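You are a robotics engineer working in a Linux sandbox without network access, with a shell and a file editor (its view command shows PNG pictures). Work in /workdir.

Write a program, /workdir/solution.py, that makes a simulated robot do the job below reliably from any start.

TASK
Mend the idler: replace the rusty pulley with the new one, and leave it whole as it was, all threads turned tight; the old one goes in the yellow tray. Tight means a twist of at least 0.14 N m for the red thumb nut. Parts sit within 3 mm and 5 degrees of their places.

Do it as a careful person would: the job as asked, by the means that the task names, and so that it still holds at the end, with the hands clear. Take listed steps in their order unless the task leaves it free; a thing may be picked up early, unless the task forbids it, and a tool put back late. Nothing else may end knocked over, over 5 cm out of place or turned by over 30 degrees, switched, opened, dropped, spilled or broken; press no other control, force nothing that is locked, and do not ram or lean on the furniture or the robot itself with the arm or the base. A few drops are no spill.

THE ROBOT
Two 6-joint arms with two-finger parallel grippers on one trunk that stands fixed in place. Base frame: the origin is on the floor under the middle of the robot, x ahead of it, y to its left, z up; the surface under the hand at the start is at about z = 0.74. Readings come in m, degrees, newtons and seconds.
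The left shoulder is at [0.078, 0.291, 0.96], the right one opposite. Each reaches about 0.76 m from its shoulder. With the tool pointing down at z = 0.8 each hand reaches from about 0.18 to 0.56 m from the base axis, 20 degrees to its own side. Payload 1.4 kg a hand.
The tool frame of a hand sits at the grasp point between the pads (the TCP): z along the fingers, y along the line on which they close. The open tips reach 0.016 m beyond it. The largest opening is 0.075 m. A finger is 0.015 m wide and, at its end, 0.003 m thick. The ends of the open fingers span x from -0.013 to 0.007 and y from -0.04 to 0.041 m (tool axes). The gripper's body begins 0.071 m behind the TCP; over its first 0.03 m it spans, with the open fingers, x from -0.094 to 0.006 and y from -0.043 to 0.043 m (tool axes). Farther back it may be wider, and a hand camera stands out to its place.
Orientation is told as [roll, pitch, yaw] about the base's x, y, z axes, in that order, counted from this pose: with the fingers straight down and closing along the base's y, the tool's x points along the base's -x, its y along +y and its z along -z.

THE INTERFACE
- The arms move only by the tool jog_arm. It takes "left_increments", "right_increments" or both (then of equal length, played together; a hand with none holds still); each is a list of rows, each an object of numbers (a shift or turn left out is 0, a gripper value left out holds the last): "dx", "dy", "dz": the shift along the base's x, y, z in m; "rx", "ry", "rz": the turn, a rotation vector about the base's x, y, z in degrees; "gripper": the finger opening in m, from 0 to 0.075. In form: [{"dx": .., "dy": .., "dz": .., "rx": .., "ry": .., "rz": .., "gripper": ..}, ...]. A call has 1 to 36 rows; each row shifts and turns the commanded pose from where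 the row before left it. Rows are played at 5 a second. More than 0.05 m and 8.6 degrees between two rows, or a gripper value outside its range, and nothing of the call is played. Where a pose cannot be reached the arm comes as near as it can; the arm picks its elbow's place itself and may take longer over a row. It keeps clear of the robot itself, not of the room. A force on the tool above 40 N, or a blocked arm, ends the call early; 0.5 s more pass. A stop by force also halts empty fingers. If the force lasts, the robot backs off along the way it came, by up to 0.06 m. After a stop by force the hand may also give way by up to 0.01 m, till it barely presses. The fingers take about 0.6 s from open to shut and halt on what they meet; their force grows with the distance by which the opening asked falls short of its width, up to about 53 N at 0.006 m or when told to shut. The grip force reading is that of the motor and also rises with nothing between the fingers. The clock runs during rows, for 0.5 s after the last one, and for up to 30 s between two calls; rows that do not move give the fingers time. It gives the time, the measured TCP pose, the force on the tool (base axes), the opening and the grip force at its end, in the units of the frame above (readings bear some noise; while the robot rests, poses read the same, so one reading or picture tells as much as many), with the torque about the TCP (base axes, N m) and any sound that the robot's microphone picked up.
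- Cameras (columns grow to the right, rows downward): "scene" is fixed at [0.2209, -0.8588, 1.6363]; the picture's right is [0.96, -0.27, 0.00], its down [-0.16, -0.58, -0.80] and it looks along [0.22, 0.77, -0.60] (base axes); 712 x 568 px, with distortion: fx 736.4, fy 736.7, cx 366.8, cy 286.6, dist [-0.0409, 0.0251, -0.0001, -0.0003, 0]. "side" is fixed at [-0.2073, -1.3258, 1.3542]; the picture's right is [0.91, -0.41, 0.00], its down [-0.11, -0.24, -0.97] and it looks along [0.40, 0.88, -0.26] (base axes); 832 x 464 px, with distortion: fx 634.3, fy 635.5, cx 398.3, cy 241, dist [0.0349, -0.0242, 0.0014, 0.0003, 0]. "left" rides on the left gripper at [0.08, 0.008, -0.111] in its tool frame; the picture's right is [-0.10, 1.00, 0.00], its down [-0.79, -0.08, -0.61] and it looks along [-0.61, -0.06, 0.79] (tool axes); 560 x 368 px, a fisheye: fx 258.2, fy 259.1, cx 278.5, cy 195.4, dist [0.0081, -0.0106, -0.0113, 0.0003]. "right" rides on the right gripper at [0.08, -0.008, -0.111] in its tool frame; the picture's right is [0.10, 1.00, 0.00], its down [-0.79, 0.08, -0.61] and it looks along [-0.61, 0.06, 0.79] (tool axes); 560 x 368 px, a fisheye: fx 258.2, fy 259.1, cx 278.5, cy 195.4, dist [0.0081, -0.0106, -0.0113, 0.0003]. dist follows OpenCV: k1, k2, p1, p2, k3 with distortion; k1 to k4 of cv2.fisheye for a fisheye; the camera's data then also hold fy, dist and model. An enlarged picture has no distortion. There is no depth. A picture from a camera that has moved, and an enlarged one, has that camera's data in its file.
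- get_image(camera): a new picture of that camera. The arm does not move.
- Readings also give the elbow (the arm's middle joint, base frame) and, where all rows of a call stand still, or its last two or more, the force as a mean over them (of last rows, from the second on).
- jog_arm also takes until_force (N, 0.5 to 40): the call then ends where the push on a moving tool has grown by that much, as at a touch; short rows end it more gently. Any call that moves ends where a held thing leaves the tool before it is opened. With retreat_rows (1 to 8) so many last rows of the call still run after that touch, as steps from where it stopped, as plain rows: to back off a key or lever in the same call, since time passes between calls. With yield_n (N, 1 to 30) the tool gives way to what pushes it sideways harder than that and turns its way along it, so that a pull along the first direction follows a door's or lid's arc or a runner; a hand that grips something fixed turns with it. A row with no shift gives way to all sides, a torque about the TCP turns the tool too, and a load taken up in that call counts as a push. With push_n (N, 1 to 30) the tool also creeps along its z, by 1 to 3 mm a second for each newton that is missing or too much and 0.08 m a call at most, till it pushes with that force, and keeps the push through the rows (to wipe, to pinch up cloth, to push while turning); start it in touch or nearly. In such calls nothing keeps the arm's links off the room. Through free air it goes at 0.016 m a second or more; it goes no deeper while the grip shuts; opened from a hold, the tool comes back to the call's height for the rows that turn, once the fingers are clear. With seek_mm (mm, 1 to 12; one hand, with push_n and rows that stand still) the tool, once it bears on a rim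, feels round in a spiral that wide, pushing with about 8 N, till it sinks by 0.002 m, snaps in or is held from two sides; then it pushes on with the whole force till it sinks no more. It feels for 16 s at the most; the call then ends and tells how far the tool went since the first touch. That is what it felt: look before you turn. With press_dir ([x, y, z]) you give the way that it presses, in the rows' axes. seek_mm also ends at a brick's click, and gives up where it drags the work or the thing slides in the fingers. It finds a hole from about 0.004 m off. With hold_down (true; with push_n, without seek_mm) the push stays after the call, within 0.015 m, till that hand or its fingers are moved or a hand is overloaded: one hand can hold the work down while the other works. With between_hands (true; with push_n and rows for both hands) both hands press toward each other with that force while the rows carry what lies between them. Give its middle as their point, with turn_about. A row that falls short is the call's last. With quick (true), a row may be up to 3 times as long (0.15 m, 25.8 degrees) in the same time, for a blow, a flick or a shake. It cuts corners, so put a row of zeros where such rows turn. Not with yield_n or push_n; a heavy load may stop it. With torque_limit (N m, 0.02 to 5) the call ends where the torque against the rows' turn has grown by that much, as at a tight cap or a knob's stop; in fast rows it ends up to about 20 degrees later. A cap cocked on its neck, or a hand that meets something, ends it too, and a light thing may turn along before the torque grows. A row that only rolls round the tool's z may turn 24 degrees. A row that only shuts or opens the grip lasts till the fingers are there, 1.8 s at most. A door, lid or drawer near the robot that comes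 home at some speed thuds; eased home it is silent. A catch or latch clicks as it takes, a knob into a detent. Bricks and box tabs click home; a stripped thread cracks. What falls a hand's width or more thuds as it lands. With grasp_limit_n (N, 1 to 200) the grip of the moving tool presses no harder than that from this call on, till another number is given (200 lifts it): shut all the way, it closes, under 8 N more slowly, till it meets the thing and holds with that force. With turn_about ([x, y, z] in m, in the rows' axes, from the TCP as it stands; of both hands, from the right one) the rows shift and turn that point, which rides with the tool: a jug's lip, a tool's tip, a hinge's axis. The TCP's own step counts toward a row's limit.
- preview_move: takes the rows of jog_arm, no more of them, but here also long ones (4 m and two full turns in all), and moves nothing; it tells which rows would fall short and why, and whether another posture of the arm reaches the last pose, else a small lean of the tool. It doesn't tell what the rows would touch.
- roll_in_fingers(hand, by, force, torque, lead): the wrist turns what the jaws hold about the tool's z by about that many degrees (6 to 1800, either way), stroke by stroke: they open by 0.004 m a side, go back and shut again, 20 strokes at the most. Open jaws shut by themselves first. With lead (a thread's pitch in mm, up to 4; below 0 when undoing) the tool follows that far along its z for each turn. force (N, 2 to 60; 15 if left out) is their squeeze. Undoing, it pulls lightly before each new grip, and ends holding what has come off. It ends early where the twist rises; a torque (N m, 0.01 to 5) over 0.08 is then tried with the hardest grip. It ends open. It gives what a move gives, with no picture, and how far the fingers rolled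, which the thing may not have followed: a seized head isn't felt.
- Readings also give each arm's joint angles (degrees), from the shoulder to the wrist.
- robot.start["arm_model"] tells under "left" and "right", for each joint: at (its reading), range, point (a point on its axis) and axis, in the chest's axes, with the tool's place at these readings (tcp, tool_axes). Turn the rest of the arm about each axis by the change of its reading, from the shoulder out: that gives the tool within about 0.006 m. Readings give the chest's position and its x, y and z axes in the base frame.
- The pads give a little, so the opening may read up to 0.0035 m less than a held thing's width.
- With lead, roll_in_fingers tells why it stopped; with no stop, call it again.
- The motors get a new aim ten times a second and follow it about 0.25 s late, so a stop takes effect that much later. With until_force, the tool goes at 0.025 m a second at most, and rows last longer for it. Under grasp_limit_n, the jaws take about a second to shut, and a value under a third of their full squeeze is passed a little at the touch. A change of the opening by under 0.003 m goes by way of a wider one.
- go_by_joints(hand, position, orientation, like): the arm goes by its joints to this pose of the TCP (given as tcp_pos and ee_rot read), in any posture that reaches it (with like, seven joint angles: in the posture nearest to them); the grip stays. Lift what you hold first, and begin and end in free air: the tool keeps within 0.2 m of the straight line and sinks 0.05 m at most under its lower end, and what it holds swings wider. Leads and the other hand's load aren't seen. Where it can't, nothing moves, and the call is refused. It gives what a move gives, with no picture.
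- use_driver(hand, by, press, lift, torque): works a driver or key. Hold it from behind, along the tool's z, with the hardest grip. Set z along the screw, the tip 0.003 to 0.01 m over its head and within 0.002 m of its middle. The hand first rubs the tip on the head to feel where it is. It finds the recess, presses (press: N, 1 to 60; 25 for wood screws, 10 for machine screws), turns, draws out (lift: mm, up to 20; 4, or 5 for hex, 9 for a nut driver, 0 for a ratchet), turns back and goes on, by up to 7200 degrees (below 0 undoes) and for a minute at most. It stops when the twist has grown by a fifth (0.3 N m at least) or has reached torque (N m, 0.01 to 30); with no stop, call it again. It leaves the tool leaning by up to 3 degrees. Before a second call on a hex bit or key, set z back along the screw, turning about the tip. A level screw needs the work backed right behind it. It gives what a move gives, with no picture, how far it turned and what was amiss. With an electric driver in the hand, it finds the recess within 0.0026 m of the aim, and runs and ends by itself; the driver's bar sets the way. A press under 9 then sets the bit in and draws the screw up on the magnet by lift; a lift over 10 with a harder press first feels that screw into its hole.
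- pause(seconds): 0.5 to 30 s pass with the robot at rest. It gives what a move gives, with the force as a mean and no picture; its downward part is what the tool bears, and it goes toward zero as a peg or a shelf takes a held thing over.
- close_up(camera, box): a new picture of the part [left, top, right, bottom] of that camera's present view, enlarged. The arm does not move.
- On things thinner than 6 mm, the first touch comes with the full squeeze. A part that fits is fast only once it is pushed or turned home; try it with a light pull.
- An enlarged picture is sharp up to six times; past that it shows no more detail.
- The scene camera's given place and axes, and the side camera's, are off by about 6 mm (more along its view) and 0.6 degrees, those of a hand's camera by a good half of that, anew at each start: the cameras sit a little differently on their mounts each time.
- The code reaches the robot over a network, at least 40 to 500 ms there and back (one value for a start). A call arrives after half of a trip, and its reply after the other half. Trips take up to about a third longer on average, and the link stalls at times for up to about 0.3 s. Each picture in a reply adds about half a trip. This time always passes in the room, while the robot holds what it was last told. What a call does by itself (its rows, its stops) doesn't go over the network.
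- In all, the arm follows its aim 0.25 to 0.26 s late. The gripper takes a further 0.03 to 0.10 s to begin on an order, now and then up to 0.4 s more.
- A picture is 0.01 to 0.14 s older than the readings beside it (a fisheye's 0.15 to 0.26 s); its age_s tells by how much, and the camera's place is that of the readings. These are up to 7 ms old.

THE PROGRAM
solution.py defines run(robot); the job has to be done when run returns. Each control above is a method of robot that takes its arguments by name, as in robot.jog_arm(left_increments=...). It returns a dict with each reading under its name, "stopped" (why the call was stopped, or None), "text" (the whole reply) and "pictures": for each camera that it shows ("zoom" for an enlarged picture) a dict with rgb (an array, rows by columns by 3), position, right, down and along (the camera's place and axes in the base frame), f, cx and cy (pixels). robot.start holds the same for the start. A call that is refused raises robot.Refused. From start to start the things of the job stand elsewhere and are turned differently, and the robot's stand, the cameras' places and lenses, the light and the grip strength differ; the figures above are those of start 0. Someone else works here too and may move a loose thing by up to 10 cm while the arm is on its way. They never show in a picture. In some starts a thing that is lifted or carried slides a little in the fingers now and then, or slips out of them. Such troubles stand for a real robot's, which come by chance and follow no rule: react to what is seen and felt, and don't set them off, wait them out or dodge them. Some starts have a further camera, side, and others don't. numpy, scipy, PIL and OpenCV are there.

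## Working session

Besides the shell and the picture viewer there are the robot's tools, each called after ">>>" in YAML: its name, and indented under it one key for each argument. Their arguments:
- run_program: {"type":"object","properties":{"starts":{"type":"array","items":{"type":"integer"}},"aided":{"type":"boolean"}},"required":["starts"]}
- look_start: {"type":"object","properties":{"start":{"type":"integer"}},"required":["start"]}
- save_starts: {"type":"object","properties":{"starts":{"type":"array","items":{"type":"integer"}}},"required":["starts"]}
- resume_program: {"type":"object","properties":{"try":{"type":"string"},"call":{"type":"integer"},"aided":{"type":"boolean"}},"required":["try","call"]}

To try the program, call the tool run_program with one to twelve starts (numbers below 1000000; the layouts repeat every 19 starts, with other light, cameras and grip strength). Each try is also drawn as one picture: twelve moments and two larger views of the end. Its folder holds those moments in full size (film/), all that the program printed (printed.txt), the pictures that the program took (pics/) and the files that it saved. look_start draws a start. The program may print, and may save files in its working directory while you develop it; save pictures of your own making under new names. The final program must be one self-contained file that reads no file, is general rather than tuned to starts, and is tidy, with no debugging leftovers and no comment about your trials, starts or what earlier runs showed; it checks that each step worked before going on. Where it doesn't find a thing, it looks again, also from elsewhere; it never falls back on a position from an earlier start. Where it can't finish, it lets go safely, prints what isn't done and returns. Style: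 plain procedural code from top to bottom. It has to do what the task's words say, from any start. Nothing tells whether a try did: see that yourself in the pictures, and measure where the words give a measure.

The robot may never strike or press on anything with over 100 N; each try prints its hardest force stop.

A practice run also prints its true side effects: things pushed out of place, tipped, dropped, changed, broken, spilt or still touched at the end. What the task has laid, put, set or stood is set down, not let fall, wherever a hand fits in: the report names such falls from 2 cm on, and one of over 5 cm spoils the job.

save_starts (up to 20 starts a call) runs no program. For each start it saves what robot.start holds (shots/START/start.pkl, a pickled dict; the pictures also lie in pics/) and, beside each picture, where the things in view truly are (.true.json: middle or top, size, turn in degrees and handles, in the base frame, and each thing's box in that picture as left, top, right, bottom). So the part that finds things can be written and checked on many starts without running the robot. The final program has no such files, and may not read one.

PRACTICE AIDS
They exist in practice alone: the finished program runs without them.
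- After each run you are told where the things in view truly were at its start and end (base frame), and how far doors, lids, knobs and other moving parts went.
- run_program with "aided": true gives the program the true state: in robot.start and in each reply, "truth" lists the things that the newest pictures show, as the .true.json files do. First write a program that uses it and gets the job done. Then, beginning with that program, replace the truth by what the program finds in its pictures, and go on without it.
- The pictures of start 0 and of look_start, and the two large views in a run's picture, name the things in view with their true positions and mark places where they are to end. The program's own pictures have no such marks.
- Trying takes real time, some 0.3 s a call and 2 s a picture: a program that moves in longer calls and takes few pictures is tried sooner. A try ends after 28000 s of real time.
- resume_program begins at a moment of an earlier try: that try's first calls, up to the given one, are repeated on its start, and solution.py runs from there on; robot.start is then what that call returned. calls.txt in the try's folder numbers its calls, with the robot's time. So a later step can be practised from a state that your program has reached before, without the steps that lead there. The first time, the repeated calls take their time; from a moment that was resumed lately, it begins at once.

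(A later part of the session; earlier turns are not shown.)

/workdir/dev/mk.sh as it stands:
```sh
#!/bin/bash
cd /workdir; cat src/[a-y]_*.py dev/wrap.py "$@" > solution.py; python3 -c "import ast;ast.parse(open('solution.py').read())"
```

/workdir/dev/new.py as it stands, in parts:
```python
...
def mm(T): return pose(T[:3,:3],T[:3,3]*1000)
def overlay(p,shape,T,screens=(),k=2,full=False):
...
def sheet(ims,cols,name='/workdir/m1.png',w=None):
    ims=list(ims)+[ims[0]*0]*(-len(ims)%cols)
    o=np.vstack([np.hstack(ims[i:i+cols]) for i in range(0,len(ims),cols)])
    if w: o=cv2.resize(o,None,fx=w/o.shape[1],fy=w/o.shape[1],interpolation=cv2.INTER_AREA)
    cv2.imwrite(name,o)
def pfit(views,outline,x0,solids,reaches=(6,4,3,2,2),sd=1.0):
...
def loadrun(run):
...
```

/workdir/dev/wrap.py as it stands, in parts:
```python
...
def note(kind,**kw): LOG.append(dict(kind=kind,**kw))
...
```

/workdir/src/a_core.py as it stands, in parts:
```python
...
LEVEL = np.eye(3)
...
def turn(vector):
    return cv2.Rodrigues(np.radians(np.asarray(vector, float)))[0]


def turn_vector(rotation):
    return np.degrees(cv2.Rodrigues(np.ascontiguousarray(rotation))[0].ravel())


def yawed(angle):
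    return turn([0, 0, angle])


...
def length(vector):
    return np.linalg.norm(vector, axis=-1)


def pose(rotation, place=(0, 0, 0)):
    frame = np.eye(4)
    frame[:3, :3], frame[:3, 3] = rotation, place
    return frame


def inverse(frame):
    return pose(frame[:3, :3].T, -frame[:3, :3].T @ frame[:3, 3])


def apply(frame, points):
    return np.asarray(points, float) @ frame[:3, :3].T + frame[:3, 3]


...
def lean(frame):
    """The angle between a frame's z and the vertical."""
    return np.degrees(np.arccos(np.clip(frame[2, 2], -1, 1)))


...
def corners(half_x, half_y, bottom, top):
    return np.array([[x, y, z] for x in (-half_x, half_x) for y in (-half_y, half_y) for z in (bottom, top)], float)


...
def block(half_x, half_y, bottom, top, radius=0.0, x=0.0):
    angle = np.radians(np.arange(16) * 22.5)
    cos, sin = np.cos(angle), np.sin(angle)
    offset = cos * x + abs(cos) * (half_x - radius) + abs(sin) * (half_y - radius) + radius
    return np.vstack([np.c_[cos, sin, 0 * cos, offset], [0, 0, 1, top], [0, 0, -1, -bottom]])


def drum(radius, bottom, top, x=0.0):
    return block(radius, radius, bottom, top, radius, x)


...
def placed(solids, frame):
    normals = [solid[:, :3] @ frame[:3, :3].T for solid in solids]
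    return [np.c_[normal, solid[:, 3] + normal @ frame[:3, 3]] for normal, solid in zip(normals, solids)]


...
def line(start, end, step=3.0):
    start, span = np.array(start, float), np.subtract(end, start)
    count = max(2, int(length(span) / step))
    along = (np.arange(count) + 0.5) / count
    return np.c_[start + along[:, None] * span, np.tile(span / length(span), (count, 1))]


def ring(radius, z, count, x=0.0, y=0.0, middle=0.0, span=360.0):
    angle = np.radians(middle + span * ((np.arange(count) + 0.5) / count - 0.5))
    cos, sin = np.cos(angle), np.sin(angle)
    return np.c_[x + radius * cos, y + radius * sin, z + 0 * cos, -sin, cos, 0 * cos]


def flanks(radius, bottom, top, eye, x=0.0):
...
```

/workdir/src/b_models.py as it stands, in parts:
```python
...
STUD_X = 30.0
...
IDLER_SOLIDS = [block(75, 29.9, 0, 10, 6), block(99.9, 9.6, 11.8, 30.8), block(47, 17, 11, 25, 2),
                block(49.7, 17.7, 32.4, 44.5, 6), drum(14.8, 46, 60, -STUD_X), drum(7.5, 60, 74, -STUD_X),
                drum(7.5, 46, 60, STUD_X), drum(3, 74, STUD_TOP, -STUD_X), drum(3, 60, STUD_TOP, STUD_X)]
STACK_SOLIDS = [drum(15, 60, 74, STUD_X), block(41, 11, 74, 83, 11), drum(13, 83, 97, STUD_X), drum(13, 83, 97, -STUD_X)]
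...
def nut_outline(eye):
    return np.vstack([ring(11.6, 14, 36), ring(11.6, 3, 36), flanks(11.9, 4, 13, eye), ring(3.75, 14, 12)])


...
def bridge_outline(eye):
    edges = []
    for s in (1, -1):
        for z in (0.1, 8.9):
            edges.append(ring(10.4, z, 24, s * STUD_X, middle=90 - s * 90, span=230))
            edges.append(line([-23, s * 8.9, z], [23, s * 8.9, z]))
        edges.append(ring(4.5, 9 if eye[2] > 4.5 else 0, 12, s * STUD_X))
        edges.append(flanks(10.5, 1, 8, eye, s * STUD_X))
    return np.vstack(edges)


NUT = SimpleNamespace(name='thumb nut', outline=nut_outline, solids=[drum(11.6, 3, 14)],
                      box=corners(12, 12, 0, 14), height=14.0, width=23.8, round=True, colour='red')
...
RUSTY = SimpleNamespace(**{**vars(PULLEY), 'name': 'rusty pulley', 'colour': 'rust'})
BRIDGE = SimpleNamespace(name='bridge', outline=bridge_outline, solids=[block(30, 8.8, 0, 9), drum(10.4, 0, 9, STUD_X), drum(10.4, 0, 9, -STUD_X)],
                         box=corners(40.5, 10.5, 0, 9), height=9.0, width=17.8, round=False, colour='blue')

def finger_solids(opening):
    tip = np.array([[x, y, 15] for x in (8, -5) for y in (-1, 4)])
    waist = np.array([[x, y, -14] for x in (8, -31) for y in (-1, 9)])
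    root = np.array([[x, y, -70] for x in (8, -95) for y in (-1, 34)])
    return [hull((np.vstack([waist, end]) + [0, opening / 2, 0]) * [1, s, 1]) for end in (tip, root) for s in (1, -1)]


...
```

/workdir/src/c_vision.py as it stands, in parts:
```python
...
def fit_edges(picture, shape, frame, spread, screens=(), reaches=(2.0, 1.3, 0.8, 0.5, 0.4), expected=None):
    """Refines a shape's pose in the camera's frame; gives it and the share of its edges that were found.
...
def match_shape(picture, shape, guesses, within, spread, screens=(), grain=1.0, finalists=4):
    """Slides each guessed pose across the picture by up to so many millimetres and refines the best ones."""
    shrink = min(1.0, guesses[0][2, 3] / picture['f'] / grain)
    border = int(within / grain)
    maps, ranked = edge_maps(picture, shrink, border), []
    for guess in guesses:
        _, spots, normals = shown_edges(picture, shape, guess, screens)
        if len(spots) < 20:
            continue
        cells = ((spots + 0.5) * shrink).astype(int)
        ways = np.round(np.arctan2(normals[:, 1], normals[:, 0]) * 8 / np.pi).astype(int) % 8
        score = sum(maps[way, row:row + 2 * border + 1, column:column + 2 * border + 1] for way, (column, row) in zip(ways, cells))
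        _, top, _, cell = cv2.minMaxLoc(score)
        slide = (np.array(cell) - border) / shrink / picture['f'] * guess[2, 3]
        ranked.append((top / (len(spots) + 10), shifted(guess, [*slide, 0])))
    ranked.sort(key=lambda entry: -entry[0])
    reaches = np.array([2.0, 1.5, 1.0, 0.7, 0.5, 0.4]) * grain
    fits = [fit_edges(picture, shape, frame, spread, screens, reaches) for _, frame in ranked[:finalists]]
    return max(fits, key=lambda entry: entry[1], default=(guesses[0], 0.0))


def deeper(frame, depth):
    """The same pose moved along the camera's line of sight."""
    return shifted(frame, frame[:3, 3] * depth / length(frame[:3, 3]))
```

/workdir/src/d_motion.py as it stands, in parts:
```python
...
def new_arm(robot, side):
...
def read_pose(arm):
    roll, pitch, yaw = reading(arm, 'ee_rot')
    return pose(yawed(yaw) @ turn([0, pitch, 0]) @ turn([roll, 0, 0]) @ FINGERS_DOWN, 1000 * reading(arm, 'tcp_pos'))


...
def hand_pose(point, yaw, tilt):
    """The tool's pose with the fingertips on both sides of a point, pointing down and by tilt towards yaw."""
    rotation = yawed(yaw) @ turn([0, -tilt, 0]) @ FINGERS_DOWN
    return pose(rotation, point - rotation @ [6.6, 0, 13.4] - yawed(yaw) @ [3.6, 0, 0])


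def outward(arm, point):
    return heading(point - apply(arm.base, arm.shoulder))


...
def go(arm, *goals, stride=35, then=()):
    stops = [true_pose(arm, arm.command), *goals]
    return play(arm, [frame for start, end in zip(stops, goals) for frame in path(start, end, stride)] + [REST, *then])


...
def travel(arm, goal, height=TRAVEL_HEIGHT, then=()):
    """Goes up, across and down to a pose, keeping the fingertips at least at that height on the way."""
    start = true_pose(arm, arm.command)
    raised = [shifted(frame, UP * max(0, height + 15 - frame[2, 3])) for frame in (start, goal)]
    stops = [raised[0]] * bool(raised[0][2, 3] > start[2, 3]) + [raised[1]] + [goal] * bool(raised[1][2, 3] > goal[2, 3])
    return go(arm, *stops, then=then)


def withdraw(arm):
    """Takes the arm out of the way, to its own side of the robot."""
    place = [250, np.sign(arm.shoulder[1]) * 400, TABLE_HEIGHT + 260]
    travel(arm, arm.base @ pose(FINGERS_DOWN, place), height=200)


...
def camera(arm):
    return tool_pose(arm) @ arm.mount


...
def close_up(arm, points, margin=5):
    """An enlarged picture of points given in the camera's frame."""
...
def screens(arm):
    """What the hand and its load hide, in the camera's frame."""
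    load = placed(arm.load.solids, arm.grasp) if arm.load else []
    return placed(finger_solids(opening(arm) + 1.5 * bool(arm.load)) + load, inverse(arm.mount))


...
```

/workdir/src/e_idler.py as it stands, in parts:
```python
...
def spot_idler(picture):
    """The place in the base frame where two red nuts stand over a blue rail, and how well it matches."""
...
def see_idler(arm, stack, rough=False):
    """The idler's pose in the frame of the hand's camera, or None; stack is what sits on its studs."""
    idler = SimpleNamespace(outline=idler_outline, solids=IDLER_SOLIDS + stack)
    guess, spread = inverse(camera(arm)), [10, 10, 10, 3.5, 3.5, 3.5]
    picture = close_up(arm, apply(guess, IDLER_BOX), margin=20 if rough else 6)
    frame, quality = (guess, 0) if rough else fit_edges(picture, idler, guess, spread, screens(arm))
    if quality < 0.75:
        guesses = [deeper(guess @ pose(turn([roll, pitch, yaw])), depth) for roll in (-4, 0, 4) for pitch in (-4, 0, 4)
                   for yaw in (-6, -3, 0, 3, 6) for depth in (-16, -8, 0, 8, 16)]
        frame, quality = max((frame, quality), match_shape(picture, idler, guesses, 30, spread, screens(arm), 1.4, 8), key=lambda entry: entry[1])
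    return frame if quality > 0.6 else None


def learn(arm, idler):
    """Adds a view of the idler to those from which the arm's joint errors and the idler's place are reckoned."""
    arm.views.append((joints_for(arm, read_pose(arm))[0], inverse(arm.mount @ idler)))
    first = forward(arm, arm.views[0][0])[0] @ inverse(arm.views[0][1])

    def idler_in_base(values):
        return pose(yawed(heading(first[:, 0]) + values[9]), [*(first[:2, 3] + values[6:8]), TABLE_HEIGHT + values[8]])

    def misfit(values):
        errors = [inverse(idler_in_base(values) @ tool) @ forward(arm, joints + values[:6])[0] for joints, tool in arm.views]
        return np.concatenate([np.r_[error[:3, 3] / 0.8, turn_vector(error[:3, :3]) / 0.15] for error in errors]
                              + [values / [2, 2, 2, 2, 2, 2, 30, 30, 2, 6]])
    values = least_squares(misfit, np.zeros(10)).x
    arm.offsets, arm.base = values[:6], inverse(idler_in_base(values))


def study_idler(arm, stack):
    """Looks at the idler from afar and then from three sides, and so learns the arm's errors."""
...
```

View /workdir/m1.png

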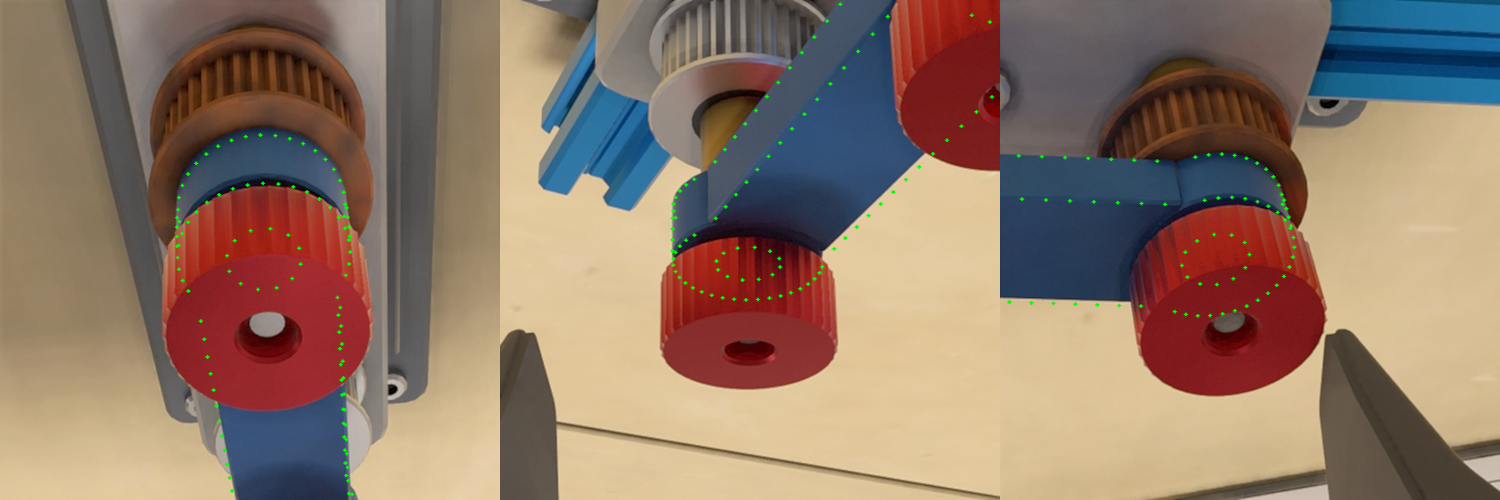

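```bash
cd /workdir/dev; cat > g7.py <<'E'
exec(open('new.py').read())
L,P=loadrun(9);M=[e for e in L if e['kind']=='multi']
for rt,zt,rl,zl,rf in ((11.6,14,11.6,3,11.9),(11.62,13.8,11.8,3.0,11.9),(11.62,13.9,11.7,3.0,11.9)):
    NUT.outline=lambda eye:np.vstack([ring(rt,zt,36),ring(rl,zl,36),flanks(rf,4,13,eye),ring(3.7,zt,12)]);R=[]
    for k,e in enumerate(M):
        X=30-60*(k%2);G=e['I']@pose(LEVEL,[X,0,83]);T,q=match_shape(P[e['id']],NUT,[G],5,[4,4,4,6,6,1e-3],e['screens'],.6)
        d=(inverse(G)@T);los=-inverse(G)[:3,3];los/=length(los);R.append([*d[:3,3],d[:3,3]@los,lean(d),q])
    print(np.mean(R,0),np.std(R,0))
V=[(P[e['id']],e['I'],e['screens']) for e in M]
def br(x,e):
    E=[]
    for s in (1,-1):
        E+=[ring(x[3],74.1,24,s*30,middle=90-s*90,span=230),line([-22,s*x[4],x[5]],[22,s*x[4],x[5]],1.7),line([-22,s*x[4],x[6]],[22,s*x[4],x[6]],1.7),flanks(x[2],75,82.1,e,s*30)]
    return np.vstack(E)+[x[0],x[1],0,0,0,0]
pfit(V,br,[0,0,10.5,10.5,8.9,82.1,74.5],[drum(12.3,86,97.3,30),drum(12.3,86,97.3,-30),drum(9,83,86,30),drum(9,83,86,-30),block(30,8.8,74,82),drum(10.3,74,82.5,30),drum(10.3,74,82.5,-30)])
D={d['n']:d for d in pickle.load(open('g4.pkl','rb'))}
idler=SimpleNamespace(outline=idler_outline,solids=IDLER_SOLIDS+STACK_SOLIDS[:2]);d=D[155];scr=placed(finger_solids(34),inverse(mm(d['M'])))
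I,q=fit_edges(d['p'],idler,mm(d['T']),[10]*3+[3.5]*3,scr);print(q)
for zb,zt,r in ((0.1,8.9,10.4),(0.9,8.1,10.45),(0.4,8.1,10.5)):
    def bo(eye):
        E=[]
        for s in (1,-1):
            for z,zz in ((0.1,zb),(8.9,zt)): E+=[ring(r,z,24,s*30,middle=90-s*90,span=230),line([-23,s*8.9,zz],[23,s*8.9,zz])]
            E+=[ring(4.5,9,12,s*30),flanks(10.55,1,8,eye,s*30)]
        return np.vstack(E)
    BRIDGE.outline=bo;BRIDGE.solids[0]=block(30,8.8,zb,zt)
    G=I@pose(LEVEL,[0,0,74]);T,q=match_shape(D[156]['p'],BRIDGE,[G],5,[4,4,4,6,6,4],scr+placed([drum(3,83,94.5,30),drum(3,83,94.5,-30)],I),.6);e=inverse(G)@T;print(e[:3,3],turn_vector(e[:3,:3]),q,end=' | ')
    for n in (159,164):
        d=D[n];M_=mm(d['M']);G=inverse(M_)@inverse(hand_pose(np.zeros(3),0,22))@pose(LEVEL,[0,0,-5])
        T,q=match_shape(d['p'],BRIDGE,[G],8,[4,4,4,6,6,4],placed(finger_solids(18),inverse(M_)),0.6);e=inverse(G)@T;print(e[:3,3],turn_vector(e[:3,:3]),round(q,2),end=' | ')
    print()
E
python3 g7.py
```

```text
[-0.06  0.44  0.49 -0.97  0.4   0.85] [0.94 0.41 0.58 0.79 0.12 0.03]
[-0.1   0.29  0.51 -0.84  0.34  0.84] [0.84 0.33 0.53 0.74 0.1  0.03]
[-0.1   0.37  0.49 -0.9   0.41  0.84] [0.89 0.37 0.56 0.78 0.11 0.03]
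[-0.16 -0.18 10.63 10.81  9.01 81.7  73.76] [0.02 0.01 0.02 0.02 0.01 0.02 0.03] 0.4
0.8961038961038961
[ 0.45 -0.07 -0.09] [-0.69 -0.86  0.  ] 0.6710526315789473 | [-0.1  -0.03 -0.03] [-0.18  0.01  0.36] 0.65 | [ 0.69 -0.21 -0.48] [-1.54 -0.02  0.41] 0.69 | 
[ 0.6  -0.09  0.1 ] [-0.93 -1.05 -0.  ] 0.6862745098039216 | [-0.02 -0.04 -0.07] [-0.31  0.06  0.34] 0.57 | [ 0.86 -0.25 -0.59] [-1.96 -0.01  0.43] 0.65 | 
[ 0.49 -0.08  0.01] [-0.91 -1.08 -0.01] 0.6405228758169934 | [ 0.21 -0.05 -0.2 ] [-0.35  0.1   0.36] 0.56 | [ 1.11 -0.25 -0.77] [-1.84 -0.07  0.44] 0.63 | 
```

```bash
cd /workdir/dev; cat > g8.py <<'E'
exec(open('new.py').read())
L,P=loadrun(9);M=[e for e in L if e['kind']=='multi'];ims=[]
for k,e in enumerate(M):
    X=30-60*(k%2);G=e['I']@pose(LEVEL,[X,0,83]);T,q=match_shape(P[e['id']],NUT,[G],5,[4,4,4,6,6,1e-3],e['screens'],.6)
    d=(inverse(G)@T);los=-inverse(G)[:3,3];print(k,'dist %.0f'%length(los),d[:3,3],'%.2f'%(d[:3,3]@los/length(los)),turn_vector(d[:3,:3]),round(q,2),P[e['id']]['f'])
    if k in (1,2,5,8): ims.append(overlay(P[e['id']],NUT,G))
for k in (4,6):
    im=P[M[k]['id']]['rgb'][...,::-1];ims.append(cv2.resize((255*(im/255)**.55).astype('u1'),(500,500)))
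sheet(ims,3)
E
python3 g8.py
```

```text
0 dist 146 [1.2  0.07 0.53] -1.17 [ 0.52 -0.39  0.  ] 0.87 1267.6
1 dist 189 [ 1.3  -0.33  0.26] -1.20 [ 0.12 -0.42 -0.  ] 0.92 1480.0
2 dist 143 [ 0.17  0.32 -0.18] -0.14 [ 0.32 -0.25 -0.  ] 0.84 1130.4
3 dist 184 [ 0.14  0.17 -0.14] -0.10 [-0.14 -0.14 -0.  ] 0.94 1464.0
4 dist 158 [0.05 0.59 0.35] -0.66 [ 0.43 -0.1  -0.  ] 0.84 1281.0
5 dist 178 [0.09 0.43 0.24] -0.45 [ 0.17 -0.19 -0.  ] 0.87 1433.1
6 dist 172 [-0.18  0.49  0.4 ] -0.65 [ 0.35  0.26 -0.  ] 0.87 1385.6
7 dist 167 [0.01 0.55 0.41] -0.67 [0.42 0.09 0.  ] 0.88 1398.1
8 dist 181 [-1.72  0.98  1.52] -2.46 [-0.04  0.25  0.  ] 0.9 1425.6
9 dist 155 [-1.65  1.14  1.59] -2.33 [ 0.41  0.18 -0.  ] 0.86 1275.0
```

View /workdir/m1.png

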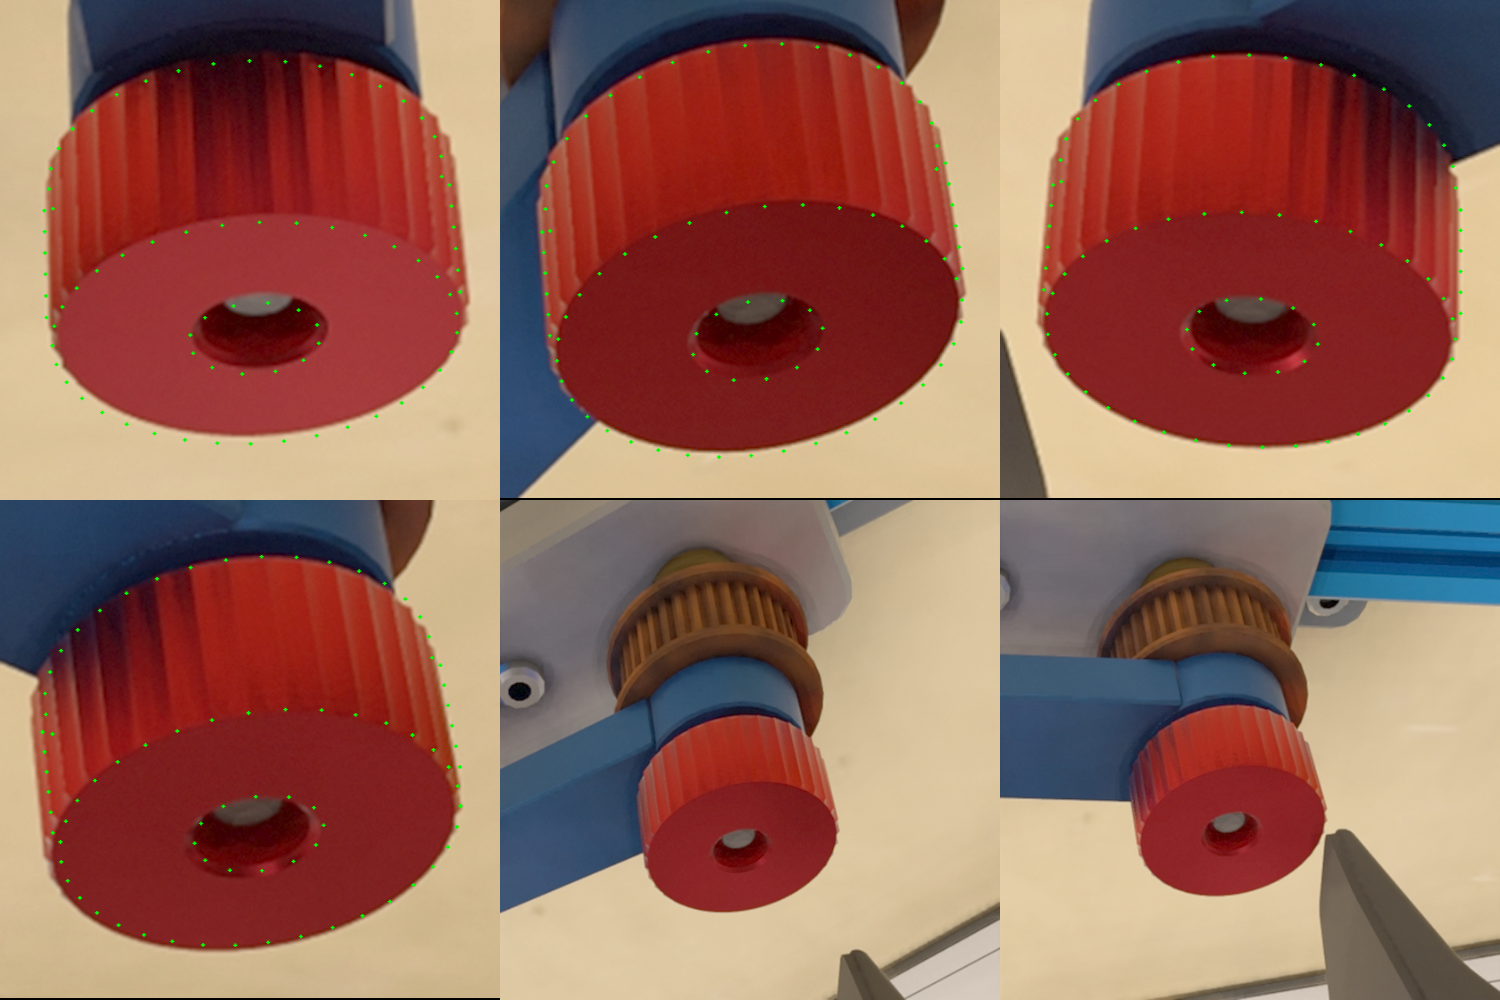

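```bash
cd /workdir/dev; cat > g8.py <<'E'
exec(open('new.py').read())
L,P=loadrun(9);M=[e for e in L if e['kind']=='multi'];ims=[]
idler=SimpleNamespace(outline=idler_outline,solids=IDLER_SOLIDS+STACK_SOLIDS)
for k in (0,2,4,6,8):
    e=M[k];p=P[e['id']-1];I,q=fit_edges(p,idler,e['I'],[10]*3+[3.5]*3,e['screens'])
    print(k,round(q,2),(inverse(e['I'])@I)[:3,3],p['f'],[ (P[e['id']+j]['position']*1000).round(1).tolist() for j in (-1,0,1)],[P[e['id']+j]['age_s'] for j in (-1,0,1)])
    for X in (30,-30):
        G=I@pose(LEVEL,[X,0,83]);T,q=fit_edges(p,NUT,G,[4,4,4,6,6,1e-3],e['screens']);print('   nut in idler picture',(inverse(G)@T)[:3,3],round(q,2))
    if k in (0,8):
        ims.append(overlay(p,idler,I,e['screens'],full=True));G=e['I']@pose(LEVEL,[30,0,83]);T,q=match_shape(P[e['id']],NUT,[G],5,[4,4,4,6,6,1e-3],e['screens'],.6);ims.append(overlay(P[e['id']],NUT,T))
sheet(ims,2,w=1400)
E
python3 g8.py
```

```text
0 0.84 [0. 0. 0.] 558.2 [[488.8, 218.7, 935.9], [488.7, 218.7, 935.9], [488.7, 218.7, 935.9]] [0.174, 0.181, 0.201]
   nut in idler picture [ 0.19  0.04 -0.  ] 0.9
   nut in idler picture [-0.4  -0.06 -0.47] 0.91
2 0.85 [0.03 0.01 0.03] 484.3 [[413.8, 211.7, 918.8], [413.8, 211.7, 918.8], [413.8, 211.7, 918.8]] [0.197, 0.181, 0.202]
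   nut in idler picture [ 0.24  0.38 -0.13] 0.86
   nut in idler picture [-0.68 -0.26 -0.64] 0.88
4 0.95 [-0.   -0.01  0.  ] 392.0 [[376.1, 159.2, 937.1], [376.1, 159.2, 937.1], [376.1, 159.2, 937.1]] [0.177, 0.184, 0.182]
   nut in idler picture [0.01 0.61 0.17] 0.85
   nut in idler picture [-0.47 -0.44 -0.66] 0.86
6 0.91 [ 0. -0. -0.] 426.3 [[371.6, 90.9, 950.7], [371.6, 90.9, 950.7], [371.6, 90.9, 950.7]] [0.191, 0.175, 0.195]
   nut in idler picture [ 0.17 -0.22 -0.6 ] 0.85
   nut in idler picture [-0.02  0.03 -0.35] 0.89
8 0.94 [-1.34  0.65  1.24] 393.3 [[381.6, 32.0, 938.4], [381.6, 32.0, 938.4], [381.6, 32.0, 938.4]] [0.181, 0.188, 0.185]
   nut in idler picture [ 0.48 -0.3  -0.61] 0.86
   nut in idler picture [-0.    0.59  0.13] 0.85
```

View /workdir/m1.png

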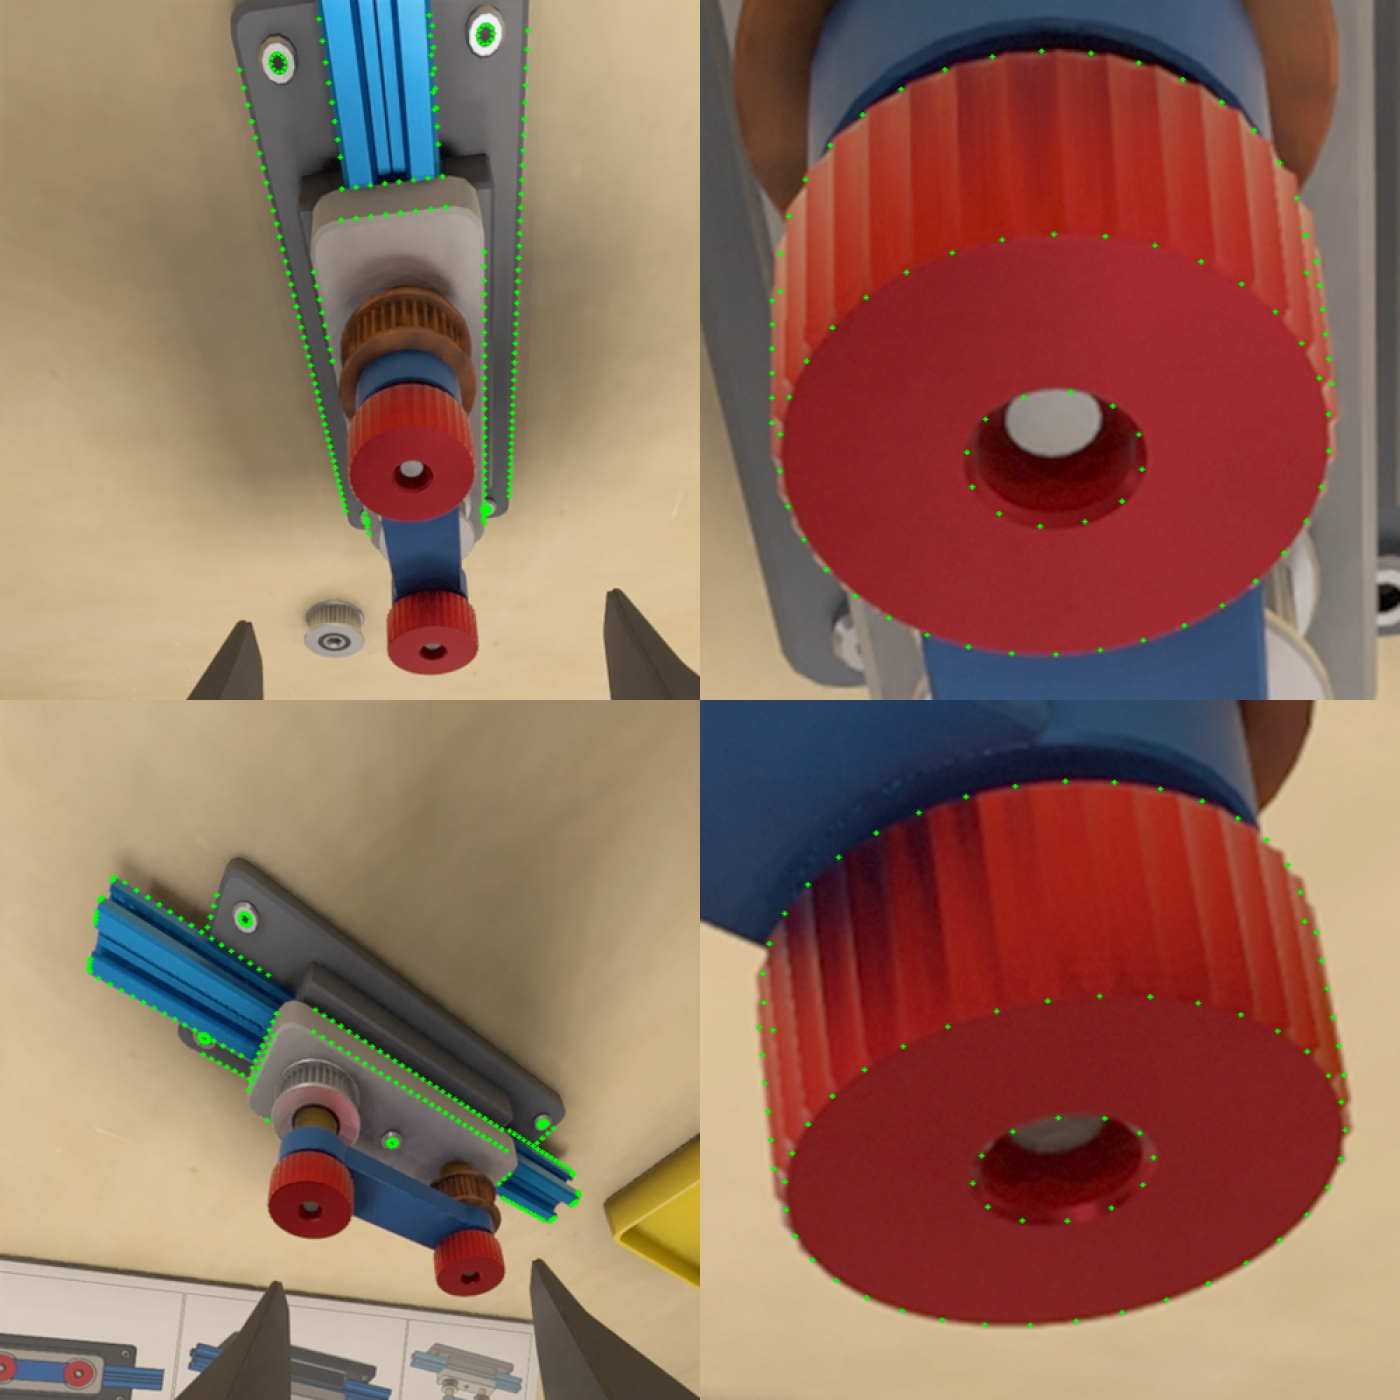

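```bash
cd /workdir/dev; python3 - <<'E'
s=open('../src/e_idler.py').read()
a=s.index("    frame, quality = (guess, 0) if rough");b=s.index("def learn(")
s=s[:a]+'''    guesses = [deeper(guess, depth) for depth in (-4, -2, 0, 2, 4)]
    frame, quality = match_shape(picture, idler, guesses, 8, spread, screens(arm), 1.0, 3)
    if quality < 0.8:
        guesses = [deeper(guess @ pose(turn([roll, pitch, yaw])), depth) for roll in (-4, 0, 4) for pitch in (-4, 0, 4)
                   for yaw in (-6, -3, 0, 3, 6) for depth in (-16, -8, 0, 8, 16)]
        wider = match_shape(picture, idler, guesses, 30, spread, screens(arm), 1.4, 8)
        frame, quality = wider if wider[1] > quality else (frame, quality)
    return frame if quality > 0.65 else None


'''+s[b:]
open('../src/e_idler.py','w').write(s)
s=open('../src/c_vision.py').read()
s=s.replace('''    return max(fits, key=lambda entry: entry[1], default=(guesses[0], 0.0))''','''    best = max(fits, key=lambda entry: entry[1], default=(guesses[0], 0.0))
    return max(best, fit_edges(picture, shape, best[0], spread, screens, reaches), key=lambda entry: entry[1])''')
open('../src/c_vision.py','w').write(s)
E
cat > g7.py <<'E'
exec(open('new.py').read())
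L,P=loadrun(9);M=[e for e in L if e['kind']=='multi']
idler=SimpleNamespace(outline=idler_outline,solids=IDLER_SOLIDS+STACK_SOLIDS)
for k in range(0,10,2):
    e=M[k];I,q=match_shape(P[e['id']-1],idler,[deeper(e['I'],d) for d in (-4,-2,0,2,4)],8,[10]*3+[3.5]*3,e['screens'],1,3);M[k]['I']=M[k+1]['I']=I
V=[(P[e['id']],e['I'],e['screens']) for e in M[2:]]
for s in (0,1):
    X=30-60*s
    pfit(V[s::2],lambda x,e:np.vstack([ring(x[3],x[2],48,x[0],x[1]),ring(x[5],x[4],48,x[0],x[1]),flanks(x[6],87,96,e-[0,x[1],0],x[0])+[0,x[1],0,0,0,0],ring(x[7],x[2],16,x[0],x[1])]),[X,0,97,11.6,86,11.6,11.9,3.75],[drum(11.6,86,96.8,X)])
def br(x,e):
    E=[]
    for s in (1,-1):
        E+=[ring(x[3],74.1,24,s*30,middle=90-s*90,span=230),line([-22,s*x[4],x[5]],[22,s*x[4],x[5]],1.7),line([-22,s*x[4],x[6]],[22,s*x[4],x[6]],1.7),flanks(x[2],75,82.1,e,s*30)]
    return np.vstack(E)+[x[0],x[1],0,0,0,0]
pfit(V,br,[0,0,10.5,10.5,8.9,82.1,74.5],[drum(12.3,86,97.3,30),drum(12.3,86,97.3,-30),drum(9,83,86,30),drum(9,83,86,-30),block(30,8.8,74,82),drum(10.3,74,82.5,30),drum(10.3,74,82.5,-30)])
for rt,zt,rl,zl,rf in ((11.6,14,11.6,3,11.9),(11.64,13.7,11.8,2.8,11.95)):
    NUT.outline=lambda eye:np.vstack([ring(rt,zt,36),ring(rl,zl,36),flanks(rf,4,13,eye),ring(3.7,zt,12)]);R=[]
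    for k,e in list(enumerate(M))[2:]:
        X=30-60*(k%2);G=e['I']@pose(LEVEL,[X,0,83]);T,q=match_shape(P[e['id']],NUT,[G],5,[4,4,4,6,6,1e-3],e['screens'],.6)
        d=(inverse(G)@T);los=-inverse(G)[:3,3];los/=length(los);R.append([*d[:3,3],d[:3,3]@los,lean(d),q])
    print(np.mean(R,0),np.std(R,0))
E
python3 g7.py
```

```text
[29.99  0.18 97.09 11.56 86.41 11.92 11.95  3.6 ] [0.01 0.01 0.02 0.01 0.04 0.02 0.01 0.03] 0.7
[-30.     0.18  97.09  11.57  86.18  11.75  11.96   3.47] [0.01 0.02 0.02 0.01 0.04 0.02 0.02 0.03] 0.63
[ 0.04  0.17 10.47 10.5   9.01 82.06 74.18] [0.02 0.02 0.02 0.02 0.01 0.03 0.04] 0.65
[-0.02  0.43  0.21 -0.47  0.38  0.85] [0.15 0.14 0.23 0.24 0.09 0.03]
[-0.1  -0.09  0.01  0.14  0.25  0.85] [0.21 0.05 0.14 0.16 0.07 0.02]
```

```bash
cd /workdir; python3 - <<'E'
s=open('src/b_models.py').read()
s=s.replace("ring(11.6, 14, 36), ring(11.6, 3, 36), flanks(11.9, 4, 13, eye), ring(3.75, 14, 12)","ring(11.64, 13.7, 36), ring(11.8, 2.8, 36), flanks(11.95, 4, 13, eye), ring(3.7, 13.7, 12)")
s=s.replace("drum(11.6, 3, 14)","drum(11.6, 2.8, 13.7)")
s=s.replace('''        for z in (0.1, 8.9):
            edges.append(ring(10.4, z, 24, s * STUD_X, middle=90 - s * 90, span=230))
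            edges.append(line([-23, s * 8.9, z], [23, s * 8.9, z]))
''','''        edges += [ring(10.47, z, 24, s * STUD_X, middle=90 - s * 90, span=230) for z in (0.1, 8.9)]
        edges += [line([-23, s * 9, z], [23, s * 9, z]) for z in (0.1, 8.05)]
''').replace("block(30, 8.8, 0, 9)","block(30, 9, 0, 8)").replace("width=17.8","width=18.0")
open('src/b_models.py','w').write(s)
E
cat > dev/x4.py <<'E'
@guarded
def run(robot):
    arms=[new_arm(robot,s) for s in ('left','right')]
    sc,I=spot_idler(robot.start['pictures']['scene'])
    if I[1,0]<0: I=I@pose(yawed(180))
    for a in arms: a.base=inverse(I)
    arm,other=arms if I[1,3]>-10 else arms[::-1]
    withdraw(other);ok=study_idler(arm,STACK_SOLIDS)
    tr={t['name']+str(t['centre'][2]<.76):t for t in robot.start['truth']+arm.reply['truth'] if 'centre' in t}
    print(arm.side,ok,len(arm.views),arm.offsets.round(1),inverse(arm.base)[:3,3].round(1))
    note('arm',arm={k:v for k,v in vars(arm).items() if k not in('robot','lens')},truth=tr)
    for x,y,tilt in ((0,140,8),(0,30,22),(170,90,15),(-170,90,15)):
        pt=np.array([x,y,200.]);travel(arm,hand_pose(pt,outward(arm,pt),tilt),190)
        r=robot.get_image(camera=arm.side);p=r['pictures'][arm.side];note('over',id=p['id'],cam=camera(arm),screens=screens(arm),truth=r['truth'])
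        t=[t for t in r['truth'] if t['name']=='pulley' and t['centre'][2]<.76]
        if t and x==0:
            c=apply(arm.base,np.array(t[0]['centre'])*1000);p=close_up(arm,apply(inverse(camera(arm)),c+corners(25,25,-7,7)));note('pulley',id=p['id'],cam=camera(arm),screens=screens(arm),c=c)
    lag=[]
    for z in (150,140,150):
        go(arm,hand_pose(np.array([0,20,z]),outward(arm,np.zeros(3)),22),stride=10);lag.append((read_pose(arm)-arm.command)[2,3])
    print('lag',np.array(lag))
E
dev/mk.sh dev/x4.py
```

```text
(no output)
```

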